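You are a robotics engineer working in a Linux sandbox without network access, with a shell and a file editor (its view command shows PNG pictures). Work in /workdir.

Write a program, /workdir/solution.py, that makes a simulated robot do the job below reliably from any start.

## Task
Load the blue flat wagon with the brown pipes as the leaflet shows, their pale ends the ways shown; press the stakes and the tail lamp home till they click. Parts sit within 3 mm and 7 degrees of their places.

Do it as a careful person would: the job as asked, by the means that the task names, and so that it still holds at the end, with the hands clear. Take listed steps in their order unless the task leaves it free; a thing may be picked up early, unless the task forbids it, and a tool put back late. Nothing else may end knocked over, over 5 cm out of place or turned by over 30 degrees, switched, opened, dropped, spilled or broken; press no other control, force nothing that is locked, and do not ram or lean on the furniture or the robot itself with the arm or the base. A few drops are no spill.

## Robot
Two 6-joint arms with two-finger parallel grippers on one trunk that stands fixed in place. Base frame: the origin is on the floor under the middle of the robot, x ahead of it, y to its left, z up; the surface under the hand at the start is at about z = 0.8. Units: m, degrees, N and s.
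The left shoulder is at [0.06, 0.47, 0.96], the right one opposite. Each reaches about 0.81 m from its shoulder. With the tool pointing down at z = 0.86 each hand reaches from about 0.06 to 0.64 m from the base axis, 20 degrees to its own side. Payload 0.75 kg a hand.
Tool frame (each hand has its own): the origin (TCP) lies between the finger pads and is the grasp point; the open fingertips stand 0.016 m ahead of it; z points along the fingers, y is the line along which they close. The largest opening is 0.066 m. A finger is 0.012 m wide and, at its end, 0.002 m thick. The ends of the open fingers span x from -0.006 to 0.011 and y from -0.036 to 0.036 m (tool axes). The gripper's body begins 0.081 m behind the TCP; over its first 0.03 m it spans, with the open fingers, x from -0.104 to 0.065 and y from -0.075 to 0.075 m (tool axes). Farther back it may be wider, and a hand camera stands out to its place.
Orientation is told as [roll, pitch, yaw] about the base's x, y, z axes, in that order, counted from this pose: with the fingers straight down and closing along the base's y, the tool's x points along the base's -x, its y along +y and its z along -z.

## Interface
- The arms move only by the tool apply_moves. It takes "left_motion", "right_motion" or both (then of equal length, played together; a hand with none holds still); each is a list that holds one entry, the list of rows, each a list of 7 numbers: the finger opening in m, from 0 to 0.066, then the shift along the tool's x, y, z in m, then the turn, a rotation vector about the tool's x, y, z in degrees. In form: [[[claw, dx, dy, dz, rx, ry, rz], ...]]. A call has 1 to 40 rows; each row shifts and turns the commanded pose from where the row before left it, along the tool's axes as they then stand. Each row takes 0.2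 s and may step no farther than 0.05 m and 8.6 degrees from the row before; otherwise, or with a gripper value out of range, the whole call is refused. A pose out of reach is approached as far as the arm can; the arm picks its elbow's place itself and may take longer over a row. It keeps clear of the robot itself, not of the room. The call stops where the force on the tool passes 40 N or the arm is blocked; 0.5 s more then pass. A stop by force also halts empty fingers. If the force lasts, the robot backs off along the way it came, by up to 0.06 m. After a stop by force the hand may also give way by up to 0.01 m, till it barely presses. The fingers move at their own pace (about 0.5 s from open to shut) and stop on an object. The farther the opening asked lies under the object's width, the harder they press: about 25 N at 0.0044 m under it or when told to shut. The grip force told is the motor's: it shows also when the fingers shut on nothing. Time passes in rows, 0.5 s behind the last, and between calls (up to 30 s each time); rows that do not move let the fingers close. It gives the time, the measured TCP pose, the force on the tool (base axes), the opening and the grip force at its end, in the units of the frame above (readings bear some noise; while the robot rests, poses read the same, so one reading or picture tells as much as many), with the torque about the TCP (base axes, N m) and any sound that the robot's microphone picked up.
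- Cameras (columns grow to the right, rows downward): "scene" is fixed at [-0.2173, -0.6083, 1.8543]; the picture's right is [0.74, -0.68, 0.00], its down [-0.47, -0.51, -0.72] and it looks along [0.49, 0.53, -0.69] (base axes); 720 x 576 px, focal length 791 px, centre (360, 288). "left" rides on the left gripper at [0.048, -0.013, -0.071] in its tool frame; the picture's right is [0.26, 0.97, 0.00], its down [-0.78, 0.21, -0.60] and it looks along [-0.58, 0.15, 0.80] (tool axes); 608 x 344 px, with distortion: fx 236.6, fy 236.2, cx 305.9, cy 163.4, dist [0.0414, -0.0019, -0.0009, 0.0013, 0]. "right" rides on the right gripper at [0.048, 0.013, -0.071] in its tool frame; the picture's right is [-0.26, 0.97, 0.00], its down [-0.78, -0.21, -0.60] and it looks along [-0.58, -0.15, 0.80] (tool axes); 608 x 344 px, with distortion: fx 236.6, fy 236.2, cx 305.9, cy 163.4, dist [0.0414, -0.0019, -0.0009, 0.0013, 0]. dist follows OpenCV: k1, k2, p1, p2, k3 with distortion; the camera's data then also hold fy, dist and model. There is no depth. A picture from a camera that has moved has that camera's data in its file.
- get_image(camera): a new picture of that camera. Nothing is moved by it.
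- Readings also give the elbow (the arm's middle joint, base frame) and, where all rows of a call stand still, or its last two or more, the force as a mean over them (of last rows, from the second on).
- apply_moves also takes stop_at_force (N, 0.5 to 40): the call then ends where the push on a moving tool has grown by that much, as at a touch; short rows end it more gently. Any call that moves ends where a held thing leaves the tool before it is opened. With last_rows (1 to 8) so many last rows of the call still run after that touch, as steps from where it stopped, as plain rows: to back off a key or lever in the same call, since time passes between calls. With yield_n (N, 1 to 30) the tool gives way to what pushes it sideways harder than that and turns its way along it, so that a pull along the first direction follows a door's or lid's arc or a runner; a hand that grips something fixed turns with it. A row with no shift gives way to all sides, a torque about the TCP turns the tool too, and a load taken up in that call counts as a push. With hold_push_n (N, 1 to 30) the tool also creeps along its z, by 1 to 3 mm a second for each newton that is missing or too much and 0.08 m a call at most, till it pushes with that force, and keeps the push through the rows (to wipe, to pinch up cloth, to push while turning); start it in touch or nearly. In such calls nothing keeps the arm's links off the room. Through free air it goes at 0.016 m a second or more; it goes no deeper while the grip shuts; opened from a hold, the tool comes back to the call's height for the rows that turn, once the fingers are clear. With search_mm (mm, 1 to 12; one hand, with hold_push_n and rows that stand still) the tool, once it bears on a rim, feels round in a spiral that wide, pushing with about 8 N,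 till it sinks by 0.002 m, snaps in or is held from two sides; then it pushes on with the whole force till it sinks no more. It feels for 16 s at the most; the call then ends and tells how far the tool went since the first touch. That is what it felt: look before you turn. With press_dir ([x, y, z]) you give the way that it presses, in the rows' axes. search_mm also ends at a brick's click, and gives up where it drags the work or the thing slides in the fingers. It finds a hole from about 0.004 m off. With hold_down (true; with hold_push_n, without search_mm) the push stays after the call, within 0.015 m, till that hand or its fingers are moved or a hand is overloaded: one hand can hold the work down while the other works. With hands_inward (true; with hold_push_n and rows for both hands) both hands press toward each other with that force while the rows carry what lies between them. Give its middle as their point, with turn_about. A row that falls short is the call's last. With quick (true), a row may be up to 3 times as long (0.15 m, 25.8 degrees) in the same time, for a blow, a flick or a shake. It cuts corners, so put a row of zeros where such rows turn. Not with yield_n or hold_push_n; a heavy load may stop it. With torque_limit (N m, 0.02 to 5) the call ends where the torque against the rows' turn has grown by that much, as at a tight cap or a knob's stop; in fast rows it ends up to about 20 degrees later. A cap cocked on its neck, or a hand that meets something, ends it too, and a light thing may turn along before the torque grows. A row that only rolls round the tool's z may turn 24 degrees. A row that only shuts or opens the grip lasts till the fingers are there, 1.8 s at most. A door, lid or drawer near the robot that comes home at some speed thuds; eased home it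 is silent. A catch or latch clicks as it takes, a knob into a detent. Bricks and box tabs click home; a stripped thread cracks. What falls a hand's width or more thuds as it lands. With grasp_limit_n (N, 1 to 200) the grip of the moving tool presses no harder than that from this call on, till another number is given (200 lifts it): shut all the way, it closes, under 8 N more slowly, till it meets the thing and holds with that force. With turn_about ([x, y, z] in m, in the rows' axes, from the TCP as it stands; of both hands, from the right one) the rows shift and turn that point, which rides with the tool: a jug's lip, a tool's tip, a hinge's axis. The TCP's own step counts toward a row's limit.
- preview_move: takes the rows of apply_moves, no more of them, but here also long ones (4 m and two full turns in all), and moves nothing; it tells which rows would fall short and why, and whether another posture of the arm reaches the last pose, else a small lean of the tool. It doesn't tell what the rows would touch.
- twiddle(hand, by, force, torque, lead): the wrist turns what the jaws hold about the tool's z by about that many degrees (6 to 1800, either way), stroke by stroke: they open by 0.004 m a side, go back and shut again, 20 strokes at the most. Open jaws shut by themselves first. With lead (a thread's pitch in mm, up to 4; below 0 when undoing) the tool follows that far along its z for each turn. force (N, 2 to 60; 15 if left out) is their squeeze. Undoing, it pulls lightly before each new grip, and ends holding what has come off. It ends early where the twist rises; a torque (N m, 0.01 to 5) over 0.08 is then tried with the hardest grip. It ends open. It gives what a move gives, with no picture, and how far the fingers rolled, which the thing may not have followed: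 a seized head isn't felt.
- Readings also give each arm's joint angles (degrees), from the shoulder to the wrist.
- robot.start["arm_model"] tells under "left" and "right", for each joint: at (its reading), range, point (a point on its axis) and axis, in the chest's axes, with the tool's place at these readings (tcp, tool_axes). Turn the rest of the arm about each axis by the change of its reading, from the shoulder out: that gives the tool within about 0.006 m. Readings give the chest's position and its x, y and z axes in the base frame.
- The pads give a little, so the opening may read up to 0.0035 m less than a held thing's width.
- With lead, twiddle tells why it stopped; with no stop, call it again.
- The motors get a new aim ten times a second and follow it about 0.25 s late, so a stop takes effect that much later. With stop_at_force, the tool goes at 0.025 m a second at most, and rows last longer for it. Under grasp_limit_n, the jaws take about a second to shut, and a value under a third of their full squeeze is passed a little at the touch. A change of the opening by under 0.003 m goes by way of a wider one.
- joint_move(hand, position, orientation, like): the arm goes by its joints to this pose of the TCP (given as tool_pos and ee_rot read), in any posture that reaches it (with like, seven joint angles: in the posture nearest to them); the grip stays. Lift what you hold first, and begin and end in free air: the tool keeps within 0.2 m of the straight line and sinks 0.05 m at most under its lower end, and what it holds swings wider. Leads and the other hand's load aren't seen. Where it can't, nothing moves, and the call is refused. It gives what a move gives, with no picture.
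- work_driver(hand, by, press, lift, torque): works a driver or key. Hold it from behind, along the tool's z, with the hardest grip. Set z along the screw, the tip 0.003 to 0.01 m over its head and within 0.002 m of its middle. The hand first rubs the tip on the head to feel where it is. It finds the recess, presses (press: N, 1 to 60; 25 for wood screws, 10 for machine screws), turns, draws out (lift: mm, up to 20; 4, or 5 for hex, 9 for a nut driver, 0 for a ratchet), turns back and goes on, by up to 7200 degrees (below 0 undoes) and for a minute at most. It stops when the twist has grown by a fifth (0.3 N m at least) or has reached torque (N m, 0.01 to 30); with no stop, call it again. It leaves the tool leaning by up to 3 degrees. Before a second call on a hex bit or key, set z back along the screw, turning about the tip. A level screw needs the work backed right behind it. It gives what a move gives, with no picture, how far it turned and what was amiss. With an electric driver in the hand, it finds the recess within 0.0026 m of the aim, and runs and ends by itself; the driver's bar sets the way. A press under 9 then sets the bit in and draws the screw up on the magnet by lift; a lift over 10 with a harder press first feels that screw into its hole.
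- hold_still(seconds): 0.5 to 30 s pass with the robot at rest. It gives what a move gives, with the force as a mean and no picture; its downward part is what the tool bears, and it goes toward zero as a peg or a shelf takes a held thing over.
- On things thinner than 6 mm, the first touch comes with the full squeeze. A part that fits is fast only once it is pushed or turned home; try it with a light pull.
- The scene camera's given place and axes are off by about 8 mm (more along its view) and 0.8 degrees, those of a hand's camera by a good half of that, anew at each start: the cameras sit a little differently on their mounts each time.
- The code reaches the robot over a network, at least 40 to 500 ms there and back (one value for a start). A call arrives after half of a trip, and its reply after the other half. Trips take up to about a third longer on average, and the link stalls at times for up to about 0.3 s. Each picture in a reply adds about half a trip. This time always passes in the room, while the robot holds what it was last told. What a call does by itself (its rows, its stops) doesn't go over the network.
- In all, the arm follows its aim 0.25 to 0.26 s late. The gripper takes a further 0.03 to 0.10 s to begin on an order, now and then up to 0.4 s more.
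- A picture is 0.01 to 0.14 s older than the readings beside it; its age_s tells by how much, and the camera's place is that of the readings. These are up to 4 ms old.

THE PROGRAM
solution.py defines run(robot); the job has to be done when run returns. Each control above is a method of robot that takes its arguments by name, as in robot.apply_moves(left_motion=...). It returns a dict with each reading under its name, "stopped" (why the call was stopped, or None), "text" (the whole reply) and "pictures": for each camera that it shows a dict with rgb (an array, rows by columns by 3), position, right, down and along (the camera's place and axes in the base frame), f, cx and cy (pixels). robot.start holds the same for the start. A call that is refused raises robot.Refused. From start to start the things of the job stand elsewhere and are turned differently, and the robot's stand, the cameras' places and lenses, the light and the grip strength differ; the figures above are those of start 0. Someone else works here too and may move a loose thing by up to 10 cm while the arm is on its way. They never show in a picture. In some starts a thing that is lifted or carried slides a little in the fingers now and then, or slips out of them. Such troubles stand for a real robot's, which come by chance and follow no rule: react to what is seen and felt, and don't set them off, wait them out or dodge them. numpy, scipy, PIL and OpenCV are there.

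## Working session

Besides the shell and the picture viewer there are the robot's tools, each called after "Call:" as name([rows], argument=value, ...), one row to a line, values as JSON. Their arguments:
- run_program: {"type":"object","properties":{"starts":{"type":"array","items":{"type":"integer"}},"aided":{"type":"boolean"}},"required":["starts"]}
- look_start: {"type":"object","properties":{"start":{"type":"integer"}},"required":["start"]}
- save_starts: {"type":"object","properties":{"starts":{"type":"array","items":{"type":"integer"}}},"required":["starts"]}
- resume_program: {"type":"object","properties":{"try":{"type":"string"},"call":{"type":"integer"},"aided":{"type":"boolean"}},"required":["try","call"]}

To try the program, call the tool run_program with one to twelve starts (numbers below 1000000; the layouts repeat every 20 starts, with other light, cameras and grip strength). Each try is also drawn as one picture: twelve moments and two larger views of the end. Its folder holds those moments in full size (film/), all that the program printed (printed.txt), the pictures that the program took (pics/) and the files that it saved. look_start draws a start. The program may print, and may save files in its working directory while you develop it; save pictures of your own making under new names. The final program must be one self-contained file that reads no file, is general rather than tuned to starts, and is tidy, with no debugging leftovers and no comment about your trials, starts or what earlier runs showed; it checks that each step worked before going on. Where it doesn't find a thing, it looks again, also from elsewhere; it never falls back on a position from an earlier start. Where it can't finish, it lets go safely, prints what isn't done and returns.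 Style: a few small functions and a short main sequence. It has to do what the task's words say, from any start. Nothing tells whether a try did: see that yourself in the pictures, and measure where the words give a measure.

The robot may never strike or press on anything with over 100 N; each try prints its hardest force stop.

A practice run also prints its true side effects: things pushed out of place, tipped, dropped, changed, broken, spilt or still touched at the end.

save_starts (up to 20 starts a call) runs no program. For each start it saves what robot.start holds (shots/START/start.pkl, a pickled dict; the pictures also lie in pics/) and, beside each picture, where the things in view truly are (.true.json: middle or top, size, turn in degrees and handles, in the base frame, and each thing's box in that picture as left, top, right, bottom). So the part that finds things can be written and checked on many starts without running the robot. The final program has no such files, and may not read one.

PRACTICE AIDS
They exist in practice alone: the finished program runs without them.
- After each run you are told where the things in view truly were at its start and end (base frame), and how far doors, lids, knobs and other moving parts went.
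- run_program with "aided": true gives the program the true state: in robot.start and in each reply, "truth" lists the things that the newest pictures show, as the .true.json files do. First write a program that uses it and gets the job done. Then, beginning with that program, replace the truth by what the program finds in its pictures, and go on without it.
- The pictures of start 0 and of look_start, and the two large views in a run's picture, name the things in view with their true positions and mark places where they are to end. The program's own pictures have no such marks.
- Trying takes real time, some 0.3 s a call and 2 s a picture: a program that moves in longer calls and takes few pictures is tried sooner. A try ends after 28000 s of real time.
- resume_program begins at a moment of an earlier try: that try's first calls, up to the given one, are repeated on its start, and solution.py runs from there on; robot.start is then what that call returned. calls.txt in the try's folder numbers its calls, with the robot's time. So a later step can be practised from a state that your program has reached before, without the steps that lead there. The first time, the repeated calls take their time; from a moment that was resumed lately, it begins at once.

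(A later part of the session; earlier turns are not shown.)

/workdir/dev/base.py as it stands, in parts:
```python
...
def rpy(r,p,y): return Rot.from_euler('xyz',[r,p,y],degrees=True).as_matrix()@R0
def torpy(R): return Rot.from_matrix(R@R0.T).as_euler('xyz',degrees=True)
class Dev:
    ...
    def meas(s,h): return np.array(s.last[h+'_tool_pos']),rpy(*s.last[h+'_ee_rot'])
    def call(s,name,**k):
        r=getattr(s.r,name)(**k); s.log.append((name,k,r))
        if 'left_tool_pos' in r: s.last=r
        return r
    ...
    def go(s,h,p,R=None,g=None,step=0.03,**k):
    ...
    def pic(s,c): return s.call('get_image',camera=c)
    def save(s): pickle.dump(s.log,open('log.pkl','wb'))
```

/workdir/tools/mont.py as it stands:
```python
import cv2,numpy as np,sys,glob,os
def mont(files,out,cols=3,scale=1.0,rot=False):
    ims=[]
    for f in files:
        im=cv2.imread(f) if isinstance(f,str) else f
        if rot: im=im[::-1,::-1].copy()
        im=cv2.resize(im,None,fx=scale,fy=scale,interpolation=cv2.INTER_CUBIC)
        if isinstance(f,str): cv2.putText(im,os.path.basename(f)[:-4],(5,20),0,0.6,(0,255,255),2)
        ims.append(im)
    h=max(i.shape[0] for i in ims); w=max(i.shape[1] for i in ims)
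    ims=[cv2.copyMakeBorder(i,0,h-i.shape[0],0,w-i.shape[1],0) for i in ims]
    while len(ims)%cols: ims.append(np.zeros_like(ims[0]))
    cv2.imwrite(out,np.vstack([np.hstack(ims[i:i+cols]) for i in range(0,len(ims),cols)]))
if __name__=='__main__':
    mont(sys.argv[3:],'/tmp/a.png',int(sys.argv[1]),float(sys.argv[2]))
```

View /tmp/a.png

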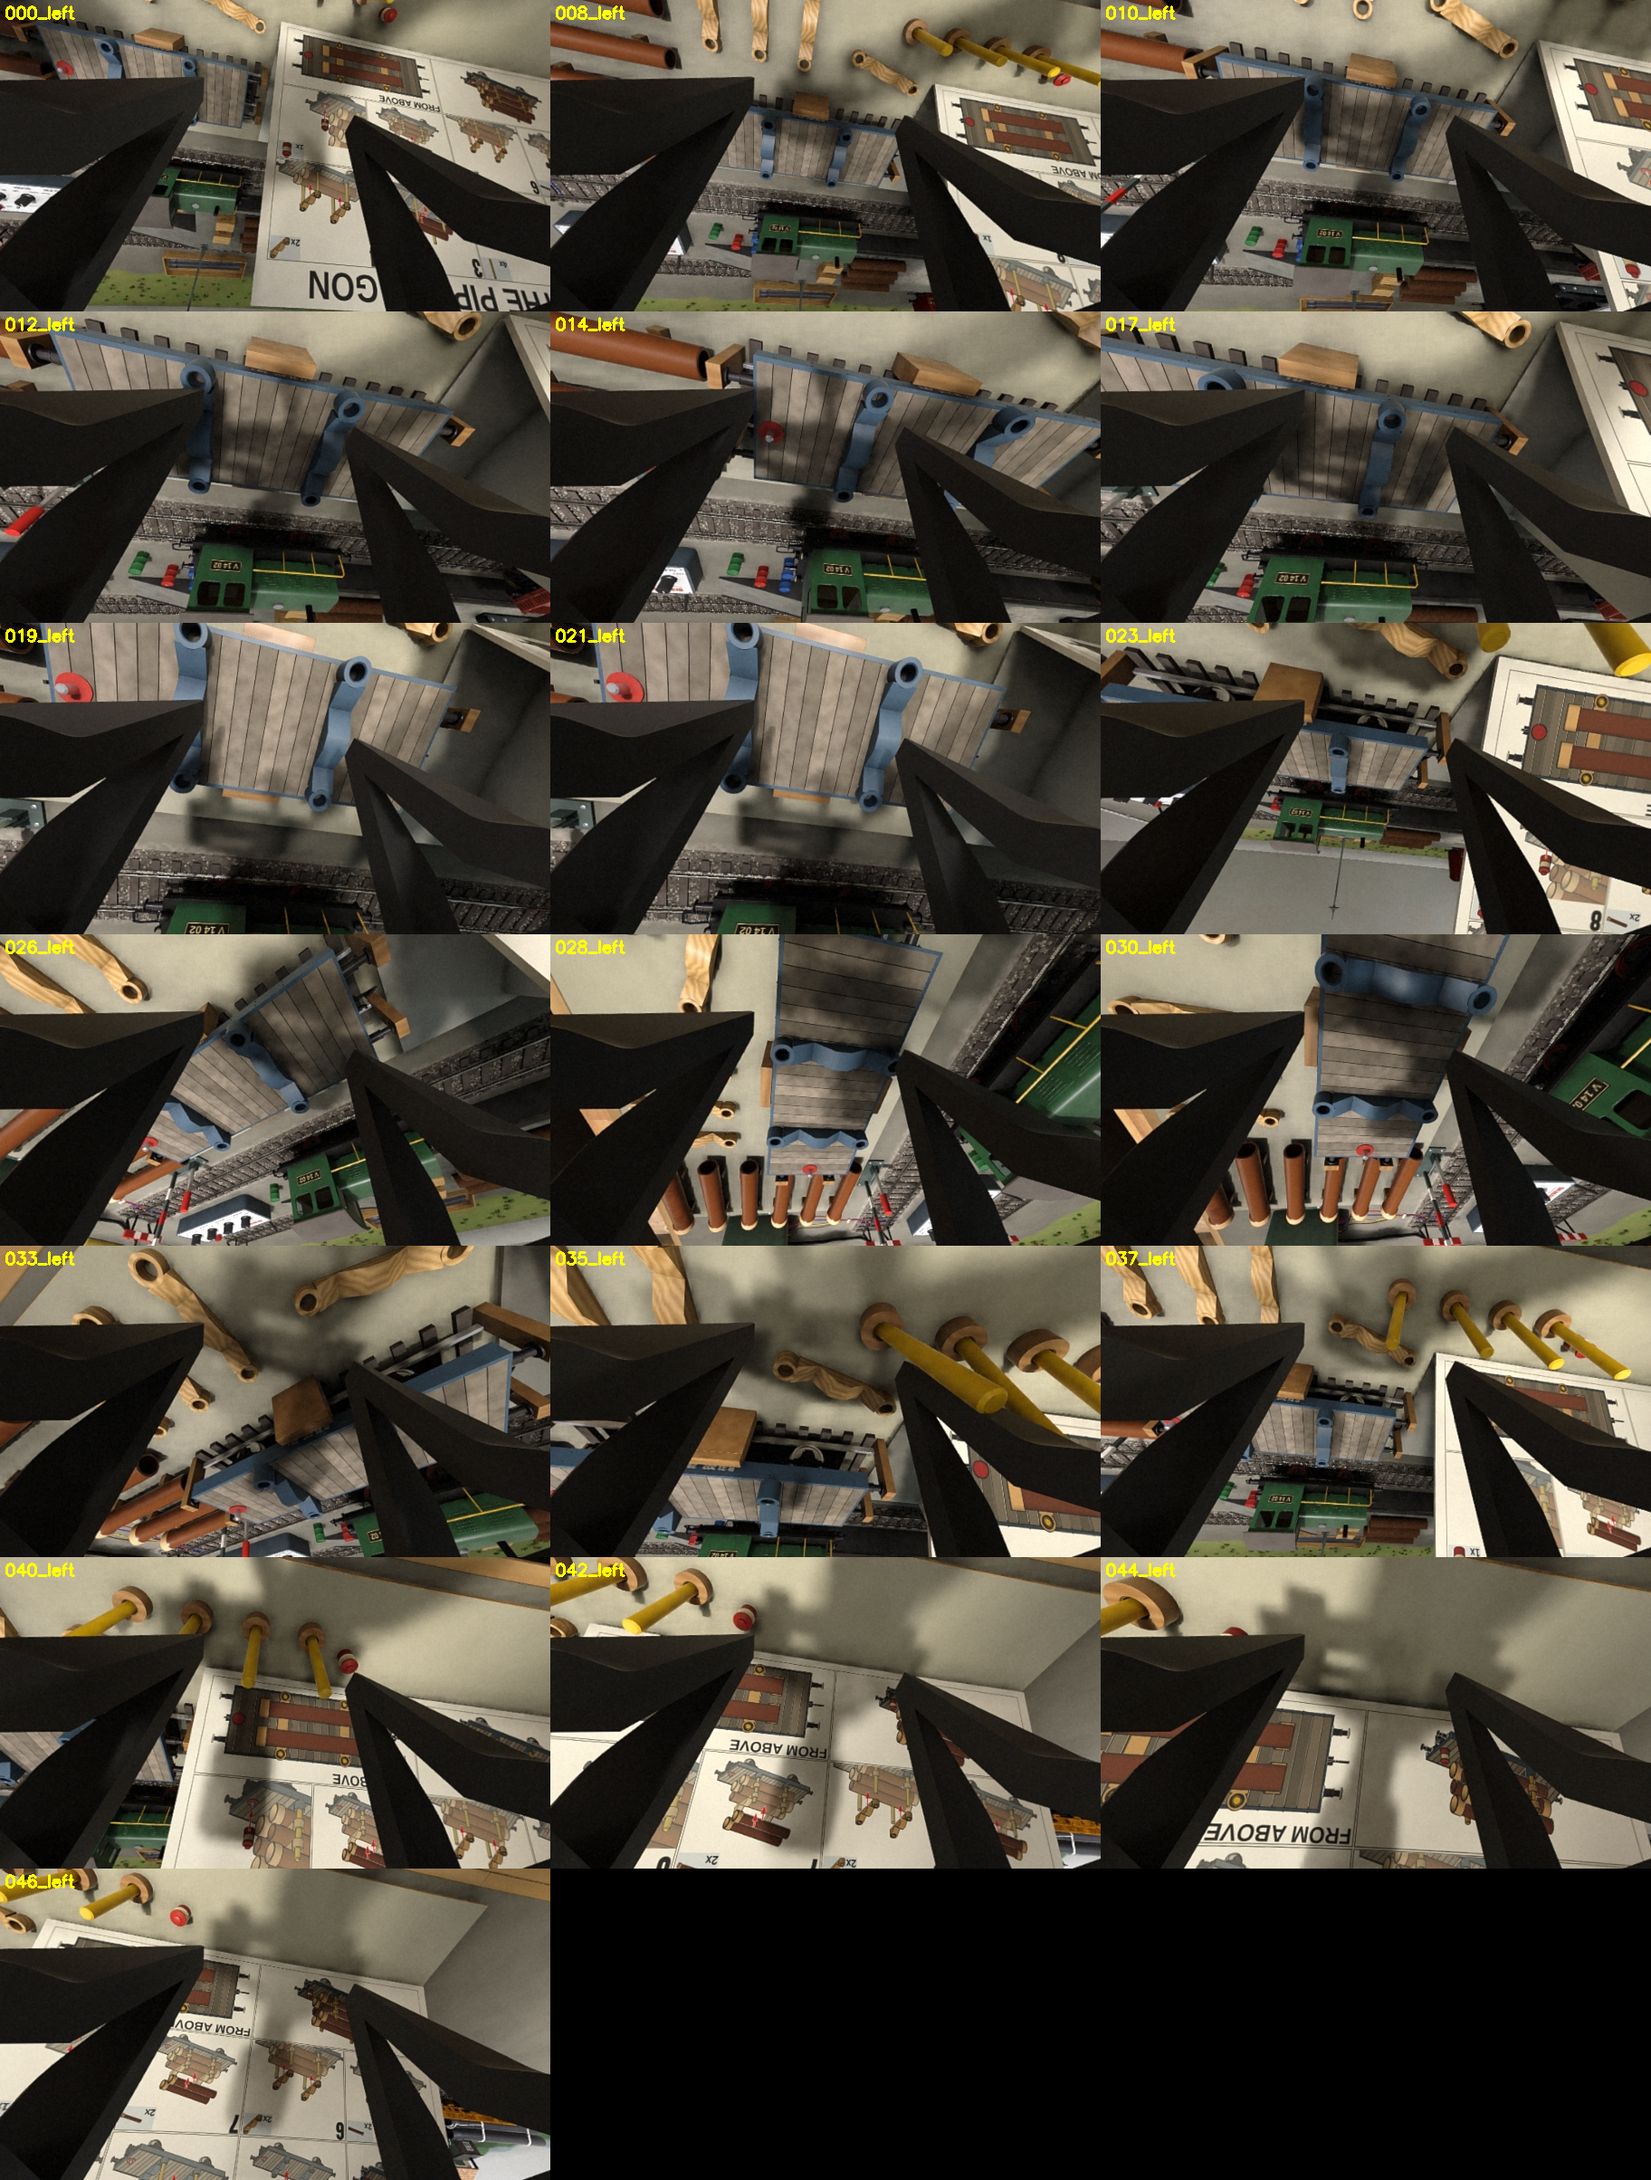

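```bash
cd /workdir/runs/003_start3/pics; python3 /workdir/tools/mont.py 1 2.6 019_left.png 030_left.png
```

```text
(no output)
```

View /tmp/a.png

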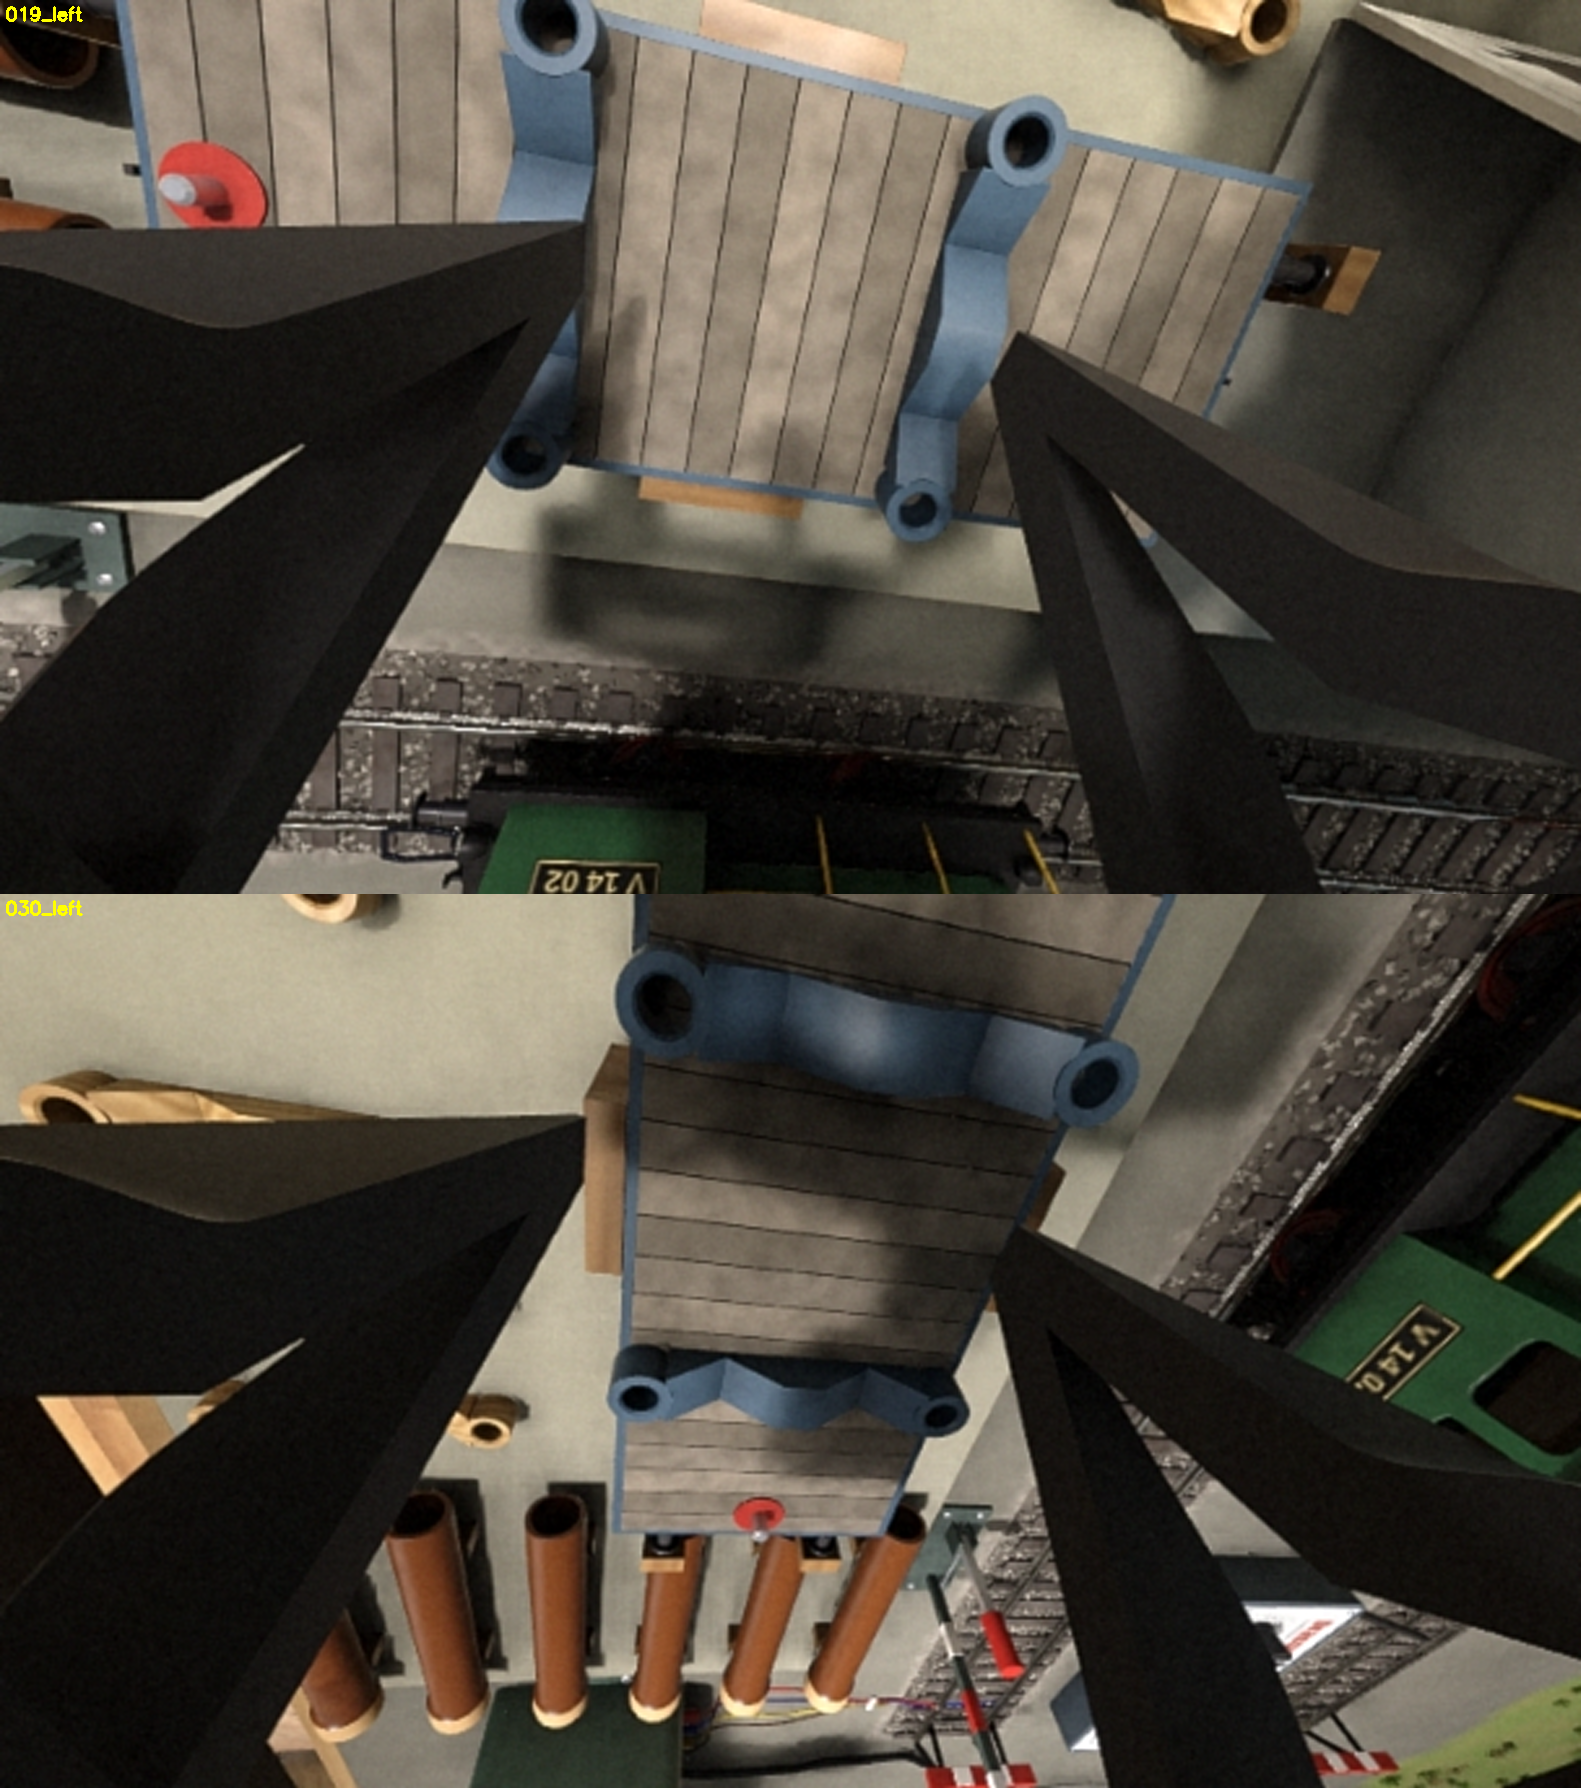

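```bash
cd /workdir; cat > dev/kin.py <<'E'
UP=np.hypot(0.3,0.06); UPA=np.arctan2(0.06,0.3); FORE=0.3; HAND=0.1997
SH={'left':np.array([0.06,0.47,0.96]),'right':np.array([0.06,-0.47,0.96])}
SG={'left':-1,'right':1}
def rx(a): c,s=np.cos(a),np.sin(a); return np.array([[1,0,0],[0,c,-s],[0,s,c]])
def ry(a): c,s=np.cos(a),np.sin(a); return np.array([[c,0,s],[0,1,0],[-s,0,c]])
def rz(a): c,s=np.cos(a),np.sin(a); return np.array([[c,-s,0],[s,c,0],[0,0,1]])
FL=ry(np.pi/2)
def fk(h,q):
    R=rz(SG[h]*q[0])@ry(q[1]); p=SH[h]+R@[0.06,0,0.3]
    R=R@ry(q[2]-np.pi/2); p=p+R@[FORE,0,0]
    R=R@rx(SG[h]*q[3])@ry(q[4])@rx(SG[h]*q[5])@FL
    return p+R[:,2]*HAND,R
def ik(h,p,R):
    w=p-R[:,2]*HAND-SH[h]; d=np.linalg.norm(w); head=np.arctan2(w[1],w[0])
    if d>UP+FORE: return None
    a=np.arccos((UP**2+d*d-FORE**2)/(2*UP*d)); b=np.arccos((d*d-UP**2-FORE**2)/(2*UP*FORE))
    q1=np.arctan2(np.hypot(w[0],w[1]),w[2])-a-UPA; q2=b+UPA
    M=(rz(head)@ry(q1+q2-np.pi/2)).T@R@FL.T
    return np.array([SG[h]*head,q1,q2,SG[h]*np.arctan2(M[1,0],-M[2,0]),np.arccos(M[0,0]),SG[h]*np.arctan2(M[0,1],M[0,2])])
def qread(r,h): return np.radians(np.delete(r[h+'_joint angles'],2))
E
cat dev/base.py dev/kin.py > dev/lib.py; cd dev; python3 -c "
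from lib import *
log=pickle.load(open('../runs/003_start3/log.pkl','rb'))
for n,k,r in log[::12]:
  if 'time' in r and 'left_tool_pos' in r:
    for h in ['left','right']:
        p,R=fk(h,qread(r,h)); pm=np.array(r[h+'_tool_pos']);Rm=rpy(*r[h+'_ee_rot'])
        print(h,((p-pm)*1e3).round(1),np.degrees(Rot.from_matrix(R@Rm.T).as_rotvec()).round(2),np.degrees(ik(h,pm,Rm)-qread(r,h)).round(2))
print(log[7][2].keys())
for n,k,r in log[7:30:2]:
  if n=='get_image':
    c=r['pictures']['left']
    i=[x[2] for x in log].index(r) if 0 else None
for i,(n,k,r) in enumerate(log):
  if n=='get_image' and k['camera']!='scene' and i%3==0:
    h=k['camera'];c=r['pictures'][h]; m=log[i-1][2]; pm=np.array(m[h+'_tool_pos']);Rm=rpy(*m[h+'_ee_rot'])
    print(h,(Rm.T@(c['position']-pm)).round(4),(Rm.T@np.array([c['right'],c['down'],c['along']]).T).T.round(3).tolist())
import pickle
for s in range(0,20,3):
    st=pickle.load(open(f'../shots/{s}/start.pkl','rb'))
    for h in ['left','right']:
        c=st['pictures'][h]; pm=np.array(st[h+'_tool_pos']);Rm=rpy(*st[h+'_ee_rot'])
        print(s,h,c['f'],c['fy'],c['cx'],c['cy'],c['dist'],c['rgb'].shape,(Rm.T@(c['position']-pm)).round(4),(Rm.T@c['along']).round(3),(Rm.T@c['right']).round(3))
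"
```

```text
left [ 0.8 -0.1 -0.1] [0.07 0.02 0.01] [ 0.04 -0.17  0.21  0.04 -0.1   0.04]
right [ 0.4  0.3 -0.5] [-0.04  0.1   0.06] [ 0.05 -0.18  0.19 -0.07 -0.1   0.09]
left [-0.1 -0.5 -0.7] [ 0.03  0.06 -0.1 ] [-0.03 -0.19  0.23 -0.02 -0.1   0.06]
right [0.1 0.2 0.2] [-0.07  0.02  0.1 ] [-0.05 -0.08  0.11  0.05 -0.09  0.05]
left [ 0.4 -0.1 -0.1] [ 0.05  0.   -0.06] [ 0.01 -0.09  0.13  0.04 -0.07  0.06]
right [0.2 0.1 0.3] [0.01 0.08 0.  ] [ 0.03 -0.08  0.13 -0.06 -0.11  0.03]
left [ 0.3 -0.2  0.3] [ 0.01  0.03 -0.03] [-0.02 -0.07  0.11  0.   -0.08  0.  ]
right [-0.1  0.1  0.3] [0.01 0.08 0.1 ] [ 0.01 -0.04  0.09 -0.06 -0.11  0.11]
left [ 0.1 -0.7 -0.4] [ 0.06  0.01 -0.15] [-0.07 -0.14  0.13  0.03 -0.04  0.07]
right [0.1 0.5 0.1] [-0.03 -0.04  0.08] [-0.06 -0.11  0.2   0.05 -0.08  0.03]
left [ 0.  -0.4 -0.4] [ 0.01  0.08 -0.13] [-0.02 -0.12  0.11 -0.05 -0.05  0.13]
right [ 0.5  0.1 -0.4] [ 0.    0.06 -0.02] [ 0.05 -0.14  0.14 -0.04 -0.04  0.02]
left [ 0.4 -0.3  0. ] [-0.09  0.03 -0.02] [ 0.05 -0.07  0.11 -0.09 -0.01  0.08]
right [-0.1  0.5 -0.3] [-0.02  0.02  0.08] [-0.05 -0.09  0.1   0.   -0.03  0.02]
dict_keys(['stopped', 'text', 'taken', 'truth', 'pictures'])
left [ 0.0483 -0.0129 -0.0701] [[0.256, 0.967, 0.001], [-0.776, 0.206, -0.596], [-0.577, 0.152, 0.803]]
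left [ 0.0485 -0.0124 -0.0701] [[0.255, 0.967, -0.0], [-0.777, 0.205, -0.596], [-0.576, 0.152, 0.803]]
left [ 0.0485 -0.0124 -0.0701] [[0.255, 0.967, 0.001], [-0.775, 0.205, -0.598], [-0.579, 0.152, 0.801]]
left [ 0.0478 -0.0128 -0.0701] [[0.256, 0.967, 0.0], [-0.775, 0.205, -0.598], [-0.578, 0.152, 0.802]]
left [ 0.0483 -0.013  -0.0706] [[0.255, 0.967, 0.001], [-0.776, 0.205, -0.596], [-0.577, 0.152, 0.803]]
left [ 0.0482 -0.0128 -0.0697] [[0.255, 0.967, 0.002], [-0.776, 0.206, -0.597], [-0.577, 0.151, 0.803]]
right [ 0.0473  0.0124 -0.071 ] [[-0.257, 0.966, 0.0], [-0.776, -0.206, -0.596], [-0.576, -0.153, 0.803]]
right [ 0.0481  0.013  -0.071 ] [[-0.256, 0.967, 0.002], [-0.776, -0.205, -0.596], [-0.576, -0.154, 0.803]]
0 left 236.6 236.2 305.9 163.4 [ 0.0414 -0.0019 -0.0009  0.0013  0.    ] (344, 608, 3) [ 0.0478 -0.0127 -0.0701] [-0.577  0.151  0.803] [0.254 0.967 0.001]
0 right 236.6 236.2 305.9 163.4 [ 0.0414 -0.0019 -0.0009  0.0013  0.    ] (344, 608, 3) [ 0.049   0.0126 -0.0708] [-0.577 -0.156  0.802] [-0.259  0.966  0.001]
3 left 236.6 236.2 305.9 163.4 [ 0.0414 -0.0019 -0.0009  0.0013  0.    ] (344, 608, 3) [ 0.0482 -0.0128 -0.0703] [-0.577  0.152  0.802] [0.255 0.967 0.001]
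3 right 236.6 236.2 305.9 163.4 [ 0.0414 -0.0019 -0.0009  0.0013  0.    ] (344, 608, 3) [ 0.0478  0.0133 -0.071 ] [-0.577 -0.154  0.802] [-0.256  0.967  0.001]
6 left 236.6 236.2 305.9 163.4 [ 0.0414 -0.0019 -0.0009  0.0013  0.    ] (344, 608, 3) [ 0.048  -0.0133 -0.0704] [-0.577  0.151  0.803] [0.255 0.967 0.001]
6 right 236.6 236.2 305.9 163.4 [ 0.0414 -0.0019 -0.0009  0.0013  0.    ] (344, 608, 3) [ 0.0484  0.0133 -0.0712] [-0.577 -0.153  0.802] [-0.256  0.967  0.001]
9 left 236.6 236.2 305.9 163.4 [ 0.0414 -0.0019 -0.0009  0.0013  0.    ] (344, 608, 3) [ 0.0475 -0.0129 -0.0703] [-0.576  0.153  0.803] [ 0.257  0.967 -0.   ]
9 right 236.6 236.2 305.9 163.4 [ 0.0414 -0.0019 -0.0009  0.0013  0.    ] (344, 608, 3) [ 0.0488  0.0126 -0.0708] [-0.576 -0.152  0.803] [-0.256  0.967 -0.   ]
12 left 236.6 236.2 305.9 163.4 [ 0.0414 -0.0019 -0.0009  0.0013  0.    ] (344, 608, 3) [ 0.048  -0.0128 -0.0702] [-0.578  0.15   0.802] [0.254 0.967 0.001]
12 right 236.6 236.2 305.9 163.4 [ 0.0414 -0.0019 -0.0009  0.0013  0.    ] (344, 608, 3) [ 0.0477  0.0134 -0.0709] [-0.577 -0.154  0.802] [-0.258  0.966 -0.001]
15 left 236.6 236.2 305.9 163.4 [ 0.0414 -0.0019 -0.0009  0.0013  0.    ] (344, 608, 3) [ 0.0481 -0.0128 -0.0704] [-0.577  0.152  0.803] [ 0.255  0.967 -0.001]
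15 right 236.6 236.2 305.9 163.4 [ 0.0414 -0.0019 -0.0009  0.0013  0.    ] (344, 608, 3) [ 0.0475  0.0123 -0.0708] [-0.576 -0.153  0.803] [-0.257  0.966  0.   ]
18 left 236.6 236.2 305.9 163.4 [ 0.0414 -0.0019 -0.0009  0.0013  0.    ] (344, 608, 3) [ 0.0478 -0.0125 -0.0703] [-0.576  0.154  0.802] [ 0.256  0.967 -0.002]
18 right 236.6 236.2 305.9 163.4 [ 0.0414 -0.0019 -0.0009  0.0013  0.    ] (344, 608, 3) [ 0.0486  0.0118 -0.071 ] [-0.577 -0.151  0.802] [-0.255  0.967 -0.001]
```

```bash
cd /workdir; cat >> dev/kin.py <<'E'
def reach(h,p,R): return np.linalg.norm(p-R[:,2]*HAND-SH[h])
def jm(d,h,p,R):
    p=np.array(p,float)
    r=d.call('joint_move',hand=h,position=list(map(float,p)),orientation=list(map(float,torpy(R)))); d.cmd[h]=(p,R)
    print('jm',h,r['time'],((d.meas(h)[0]-p)*1e3).round(1),r['stopped']); d.log.append(('cmd',{'h':h},d.cmd[h])); return r
def sgo(d,h,p,R=None,g=None,**k):
    R=d.cmd[h][1] if R is None else R
    if reach(h,np.array(p),R)>0.598: print('skip',p,reach(h,np.array(p),R)); return None
    r=d.go(h,p,R,g,**k); d.log.append(('cmd',{'h':h},d.cmd[h])); return r
E
cat > dev/e2.py <<'E'
def run(robot):
    d=Dev(robot); rng=np.random.default_rng(0)
    W=np.array([t['centre'] for t in robot.start['truth'] if t['name']=='yellow stake']); W=np.array([W[0,0]+0.142,W[:,1].min()-0.091,0]); print(W)
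    try:
        jm(d,'right',[0.3,-0.3,1.08],rpy(0,0,0))
        jm(d,'left',W+[-0.1,0,1.05],rpy(0,0,0))
        views=[((-0.12,0,1.0),(0,0,0)),((-0.06,0,0.98),(0,0,0)),((-0.02,0.0,0.95),(0,0,0)),((0.0,0.0,0.92),(0,0,0)),((-0.03,-0.07,0.92),(0,-8,0)),((-0.04,0.035,0.92),(0,0,0)),((-0.09,0,0.90),(0,-30,0)),((-0.07,-0.05,0.89),(0,-40,0)),((-0.02,0,0.93),(0,0,-45)),((0,0,0.93),(0,0,-90)),((0,-0.05,0.92),(-10,0,-90)),((0,-0.08,0.90),(-20,0,-90)),((-0.1,-0.05,0.9),(0,0,-45)),((-0.12,-0.05,0.87),(0,0,-45)),((-0.12,-0.04,0.87),(0,0,0)),((-0.10,-0.07,0.87),(0,0,-90)),((-0.10,-0.1,0.9),(-10,0,-90)),((-0.05,-0.04,0.96),(0,0,0)),((-0.03,-0.04,0.96),(0,0,50)),((-0.01,-0.02,0.93),(0,0,90)),((-0.13,0,0.96),(0,0,0)),((-0.15,0.13,0.95),(0,0,0)),((-0.15,0.16,0.93),(0,0,0)),((-0.14,0.26,0.95),(0,0,0)),((-0.14,0.28,0.88),(0,0,0)),((-0.14,0.28,1.0),(0,0,0)),((-0.14,0.0,1.05),(0,0,0))]
        for p,e in views:
            if sgo(d,'left',W+p,rpy(*e)): d.pic('left')
        d.pic('scene')
        for c in [W+[-0.02,0,0.96],W+[-0.14,0.0,0.96]]:
            sgo(d,'left',c,rpy(0,0,0)); p=c.copy()
            for i in range(30):
                p=c+0.8*(p-c)+rng.normal(size=3)*0.005
                sgo(d,'left',p,rpy(*rng.normal(size=3)*1.5))
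                if i%3==0: d.pic('left')
        sgo(d,'left',[0.2,0.3,1.05],rpy(0,0,0))
        for p,e in [((-0.1,-0.226,0.95),(0,0,0)),((-0.1,-0.226,0.89),(0,0,0)),((-0.1,-0.226,0.9),(0,0,90)),((-0.1,-0.28,0.88),(0,0,90)),((-0.04,-0.16,0.92),(15,0,90)),((-0.04,-0.1,0.94),(30,0,60)),((-0.06,-0.07,0.92),(40,-10,60)),((-0.1,-0.15,1.0),(0,0,60))]:
            if sgo(d,'right',W+p,rpy(*e)): d.pic('right')
    finally: d.save()
E
cat dev/base.py dev/kin.py > dev/lib.py; cat dev/lib.py dev/e2.py > solution.py
```

```text
(no output)
```

Call:
run_program(starts=[3,19], aided=true)

```text
start 3: the program ran to its end; ended at 119 s after 150 calls; force stops 0; side effects: none; picture: runs/004_start3/film.png
truly, at the start (base frame, m): brown pipe middle [0.28, -0.13, 0.83], turned -90.0 degrees; brown pipe middle [0.327, -0.13, 0.83], turned -90.0 degrees; wooden saddle middle [0.346, 0.174, 0.82], turned 163.0 degrees; wooden saddle middle [0.314, 0.08, 0.82], turned -90.0 degrees; brown pipe middle [0.374, -0.13, 0.83], turned -90.0 degrees; brown pipe middle [0.421, -0.13, 0.83], turned -90.0 degrees; wooden saddle middle [0.314, 0.032, 0.82], turned -90.0 degrees; wooden saddle middle [0.314, -0.016, 0.82], turned -90.0 degrees; brown pipe middle [0.468, -0.13, 0.83], turned -90.0 degrees; brown pipe middle [0.515, -0.13, 0.83], turned -90.0 degrees; yellow stake middle [0.3, 0.325, 0.854], turned -90.0 degrees; yellow stake middle [0.3, 0.279, 0.854], turned -90.0 degrees; yellow stake middle [0.3, 0.233, 0.854], turned -90.0 degrees; yellow stake middle [0.3, 0.187, 0.854], turned -90.0 degrees; red tail lamp middle [0.314, 0.362, 0.826], turned -169.0 degrees; blue flat wagon first wheelset middle [0.442, 0.161, 0.837], turned to -0.0 degrees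 (shut 0.0, open 360.0)
truly, at the end (base frame, m): brown pipe middle [0.28, -0.13, 0.83], turned -90.0 degrees; brown pipe middle [0.327, -0.13, 0.83], turned -90.0 degrees; wooden saddle middle [0.346, 0.174, 0.82], turned 163.0 degrees; wooden saddle middle [0.314, 0.08, 0.82], turned -90.0 degrees; brown pipe middle [0.374, -0.13, 0.83], turned -90.0 degrees; brown pipe middle [0.421, -0.13, 0.83], turned -90.0 degrees; wooden saddle middle [0.314, 0.032, 0.82], turned -90.0 degrees; wooden saddle middle [0.314, -0.016, 0.82], turned -90.0 degrees; brown pipe middle [0.468, -0.13, 0.83], turned -90.0 degrees; brown pipe middle [0.515, -0.13, 0.83], turned -90.0 degrees; yellow stake middle [0.299, 0.32, 0.854], turned -89.0 degrees; yellow stake middle [0.3, 0.279, 0.854], turned -90.0 degrees; yellow stake middle [0.3, 0.233, 0.854], turned -90.0 degrees; yellow stake middle [0.3, 0.187, 0.854], turned -90.0 degrees; red tail lamp middle [0.314, 0.362, 0.826], turned -169.0 degrees; blue flat wagon second wheelset middle [0.442, 0.029, 0.837], turned to 0.0 degrees (shut 0.0, open 360.0)
truly, parts that move: blue flat wagon first wheelset turns from 0 (shut) to 360 (open) degrees: -0 at the start, -0 to -0 on the way, -0 at the end; blue flat wagon second wheelset turns from 0 (shut) to 360 (open) degrees: 0 at the start, 0 to 0 on the way, 0 at the end; signal arm turns from 0 (shut) to 45 (open) degrees: -0 at the start, -0 to -0 on the way, -0 at the end
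0.5 -14.5] [ 1.7  0.8 -0.6] F [2.4, -4.3, 0.9] w 0.066 None
left t 94.4 cmd [0.2993 0.1051 0.9369] [ 0.5 -1.9  1.2] err [ -0.4   2.2 -15.3] [1.3 1.4 0.3] F [1.5, -3.7, -1.4] w 0.066 None
left t 95.3 cmd [0.3059 0.1065 0.9443] [-5.7  0.4 -0. ] err [ -2.7  -0.3 -13.9] [ 1.8  0.9 -0.2] F [2.5, -5.0, -0.5] w 0.066 None
left t 96.3 cmd [0.3044 0.1012 0.9478] [ 0.6 -0.4 -0.7] err [-1.4  4.5 -7.9] [0.9 0.8 0.4] F [-2.4, 4.3, 0.2] w 0.066 None
left t 97.1 cmd [0.31   0.0947 0.9554] [ 0.3 -1.2 -0.4] err [-0.8  4.4 -8.4] [1.  0.7 0.3] F [-2.1, 5.0, 0.4] w 0.066 None
left t 97.9 cmd [0.3038 0.0983 0.958 ] [-0.8 -1.7  0.5] err [  1.7   2.4 -15.3] [ 1.5  1.1 -0. ] F [3.8, -3.8, -0.5] w 0.066 None
left t 98.8 cmd [0.3082 0.0973 0.9605] [-0.6  0.1 -0.4] err [-4.5  1.1 -8.5] [1.1 0.6 0. ] F [-2.8, 3.9, -1.8] w 0.066 None
left t 99.7 cmd [0.3085 0.0895 0.9636] [-0.3  0.5 -0.5] err [-1.2  4.4 -9.3] [0.9 0.4 0.1] F [-2.8, 4.2, -0.9] w 0.066 None
left t 100.5 cmd [0.3088 0.0854 0.9688] [-2.6 -1.6  0.4] err [  1.2   2.3 -16. ] [ 1.6  1.3 -0. ] F [3.7, -4.7, 0.3] w 0.066 None
left t 101.2 cmd [0.3147 0.0889 0.9658] [-2.1 -0.3 -0. ] err [ -4.3   2.4 -12.6] [ 1.3  1.1 -0.2] F [-1.4, 2.3, -1.4] w 0.066 None
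left t 102.1 cmd [0.3206 0.0934 0.957 ] [ 3.  -0.6 -1.3] err [-1.4  4.4 -7.8] [0.8 0.8 0.5] F [-3.2, 3.5, -0.6] w 0.066 None
left t 102.8 cmd [0.3243 0.0937 0.9558] [0.3 1.3 1.5] err [-3.1  0.5 -7.3] [ 1.2  0.7 -0.4] F [-0.6, 0.6, 0.4] w 0.066 None
left t 105.2 cmd [0.2  0.3  1.05] [0. 0. 0.] err [-0.4 -1.6 -4. ] [ 0.7  0.6 -0. ] F [1.0, -2.1, 1.3] w 0.066 None
right t 107.4 cmd [ 0.342 -0.13   0.95 ] [0. 0. 0.] err [-3.4 -5.5 -8.2] [-1.1  1.   0.2] F [-2.6, -4.6, -0.9] w 0.066 None
right t 108.4 cmd [ 0.342 -0.13   0.89 ] [0. 0. 0.] err [-1.3 -2.4 -2.4] [-0.4  0.4  0.1] F [0.4, 1.2, 1.7] w 0.066 None
right t 112.1 cmd [ 0.342 -0.13   0.9  ] [ 0.  0. 90.] err [ -3.5  -6.2 -13.1] [-1.5  1.1 -0.6] F [-2.1, -2.0, -1.0] w 0.066 None
right t 113.1 cmd [ 0.342 -0.184  0.88 ] [ 0.  0. 90.] err [ -2.2  -1.8 -10.7] [-1.2  1.1 -0. ] F [2.9, 3.9, -0.2] w 0.066 None
right t 114.8 cmd [ 0.402 -0.064  0.92 ] [15.  0. 90.] err [ -0.6  -5.7 -10.9] [-1.3  0.7 -0.3] F [-5.2, -6.0, -0.6] w 0.066 None
skip [ 0.402 -0.004  0.94 ] 0.6165220697485185
right t 117.0 cmd [0.382 0.026 0.92 ] [ 40. -10.  60.] err [ -1.8  -0.9 -10.7] [-1.2  0.3  0.3] F [2.2, 2.7, 1.0] w 0.066 None
right t 119.0 cmd [ 0.342 -0.054  1.   ] [ 0.  0. 60.] err [  0.4   0.7 -17.3] [-1.4  1.5  0.3] F [3.6, 6.2, 0.7] w 0.066 None

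start 19: the program ran to its end; ended at 139 s after 148 calls; force stops 1, the hardest at 40 N; side effects: none; picture: runs/004_start19/film.png
truly, at the start (base frame, m): brown pipe middle [0.28, -0.08, 0.83], turned -90.0 degrees; brown pipe middle [0.327, -0.08, 0.83], turned -90.0 degrees; wooden saddle middle [0.314, 0.178, 0.82], turned -90.0 degrees; wooden saddle middle [0.314, 0.13, 0.82], turned -90.0 degrees; brown pipe middle [0.374, -0.107, 0.83], turned -90.0 degrees; brown pipe middle [0.421, -0.08, 0.83], turned -90.0 degrees; wooden saddle middle [0.514, 0.076, 0.82], turned 9.0 degrees; wooden saddle middle [0.29, 0.083, 0.82], turned -80.0 degrees; brown pipe middle [0.468, -0.08, 0.83], turned -90.0 degrees; brown pipe middle [0.515, -0.08, 0.83], turned -90.0 degrees; yellow stake middle [0.3, 0.375, 0.854], turned -90.0 degrees; yellow stake middle [0.3, 0.329, 0.854], turned -90.0 degrees; yellow stake middle [0.3, 0.283, 0.854], turned -90.0 degrees; yellow stake middle [0.3, 0.237, 0.854], turned -90.0 degrees; red tail lamp middle [0.324, 0.465, 0.826], turned -145.0 degrees; blue flat wagon middle [0.442, 0.146, 0.855], turned -90.0 degrees
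truly, at the end (base frame, m): brown pipe middle [0.28, -0.08, 0.83], turned -90.0 degrees; brown pipe middle [0.327, -0.08, 0.83], turned -90.0 degrees; wooden saddle middle [0.314, 0.178, 0.82], turned -90.0 degrees; wooden saddle middle [0.314, 0.13, 0.82], turned -90.0 degrees; brown pipe middle [0.374, -0.107, 0.83], turned -90.0 degrees; brown pipe middle [0.421, -0.08, 0.83], turned -90.0 degrees; wooden saddle middle [0.514, 0.076, 0.82], turned 9.0 degrees; wooden saddle middle [0.29, 0.083, 0.82], turned -80.0 degrees; brown pipe middle [0.468, -0.08, 0.83], turned -90.0 degrees; brown pipe middle [0.515, -0.08, 0.83], turned -90.0 degrees; yellow stake middle [0.301, 0.379, 0.854], turned -96.0 degrees; yellow stake middle [0.3, 0.329, 0.854], turned -90.0 degrees; yellow stake middle [0.3, 0.283, 0.854], turned -90.0 degrees; yellow stake middle [0.3, 0.237, 0.854], turned -90.0 degrees; red tail lamp middle [0.324, 0.465, 0.826], turned -145.0 degrees; blue flat wagon second wheelset middle [0.442, 0.08, 0.837], turned to -2.1 degrees (shut 0.0, open 360.0)
truly, parts that move: blue flat wagon second wheelset turns from 0 (shut) to 360 (open) degrees: 0 at the start, -2.1 to 0 on the way, -2.1 at the end; signal arm turns from 0 (shut) to 45 (open) degrees: -0 at the start, -0 to -0 on the way, -0 at the end
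rr [18.1 -5.1 32.6] [-0.8 -4.7  1. ] F [2.3, -1.9, -0.3] w 0.0659 None
left t 113.9 cmd [0.3046 0.1539 0.933 ] [-2.2  1.   1.1] err [17.5 -7.  28.7] [-0.3 -4.8  0.6] F [1.9, -3.9, 0.4] w 0.0659 None
left t 115.1 cmd [0.2993 0.1551 0.9369] [ 0.5 -1.9  1.2] err [17.9 -7.  27.3] [-0.9 -4.3  0.9] F [2.9, -2.5, 0.4] w 0.0659 None
left t 116.3 cmd [0.3059 0.1565 0.9443] [-5.7  0.4 -0. ] err [15.  -6.6 28.3] [-0.5 -5.   1. ] F [1.9, -2.5, -0.3] w 0.0659 None
left t 117.4 cmd [0.3044 0.1512 0.9478] [ 0.6 -0.4 -0.7] err [14.8 -1.3 31.5] [-1.2 -4.9  0.7] F [-1.4, 3.3, -1.8] w 0.0659 None
left t 118.5 cmd [0.31   0.1447 0.9554] [ 0.3 -1.2 -0.4] err [14.2  0.  32.5] [-1. -5.  1.] F [-2.4, 3.8, -0.8] w 0.0659 None
left t 119.4 cmd [0.3038 0.1483 0.958 ] [-0.8 -1.7  0.5] err [17.6 -3.6 28.4] [-0.1 -4.6  0.7] F [3.3, -3.6, 1.4] w 0.0659 None
left t 120.3 cmd [0.3082 0.1473 0.9605] [-0.6  0.1 -0.4] err [11.4 -2.9 32.4] [-1.1 -4.9  0.8] F [-2.8, 3.4, -1.3] w 0.0659 None
left t 121.5 cmd [0.3085 0.1395 0.9636] [-0.3  0.5 -0.5] err [13.1 -0.2 32.4] [-1.1 -5.1  0.8] F [-1.8, 4.0, -0.8] w 0.0659 None
left t 122.4 cmd [0.3088 0.1354 0.9688] [-2.6 -1.6  0.4] err [15.4 -3.5 28.6] [-0.4 -4.3  0.8] F [2.4, -3.6, 0.2] w 0.0659 None
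left t 123.3 cmd [0.3147 0.1389 0.9658] [-2.1 -0.3 -0. ] err [10.8 -2.7 31.5] [-0.6 -4.7  1.2] F [-2.0, 3.2, -1.6] w 0.0659 None
left t 124.5 cmd [0.3206 0.1434 0.957 ] [ 3.  -0.6 -1.3] err [14.  -1.2 35.2] [-1.3 -4.8  1.5] F [-3.1, 3.5, -2.0] w 0.0659 None
left t 125.4 cmd [0.3243 0.1437 0.9558] [0.3 1.3 1.5] err [13.4 -4.5 36.1] [-0.9 -5.2  0.6] F [-0.3, 0.1, 0.3] w 0.0659 None
left t 127.7 cmd [0.2  0.3  1.05] [0. 0. 0.] err [ 5.1 -3.8 19.5] [-1.3 -5.2  1.3] F [1.5, -2.2, 0.2] w 0.0659 None
right t 130.2 cmd [ 0.342 -0.08   0.95 ] [0. 0. 0.] err [ -2.3  -6.9 -11.2] [-1.5  1.   0.1] F [-2.8, -5.2, -1.5] w 0.0659 None
right t 131.5 cmd [ 0.342 -0.08   0.89 ] [0. 0. 0.] err [ 0.7 -3.5 -4.6] [-0.7  0.4  0. ] F [0.8, 0.3, 1.9] w 0.0659 None
right t 135.5 cmd [ 0.342 -0.08   0.9  ] [ 0.  0. 90.] err [ -2.3  -6.9 -15.4] [-2.   1.3 -1. ] F [-0.4, -0.9, -1.3] w 0.0659 None
right t 136.9 cmd [ 0.342 -0.134  0.88 ] [ 0.  0. 90.] err [ -3.2  -1.5 -13.1] [-1.7  1.3 -0.3] F [2.9, 4.6, -0.8] w 0.0659 None
skip [ 0.402 -0.014  0.92 ] 0.6215318131046678
skip [0.402 0.046 0.94 ] 0.6513117245121549
skip [0.382 0.076 0.92 ] 0.6317090425894001
right t 139.1 cmd [ 0.342 -0.004  1.   ] [ 0.  0. 60.] err [ -1.6  -3.9 -11.9] [-1.6  0.9  0.3] F [-4.6, -7.2, -2.1] w 0.0659 None
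```

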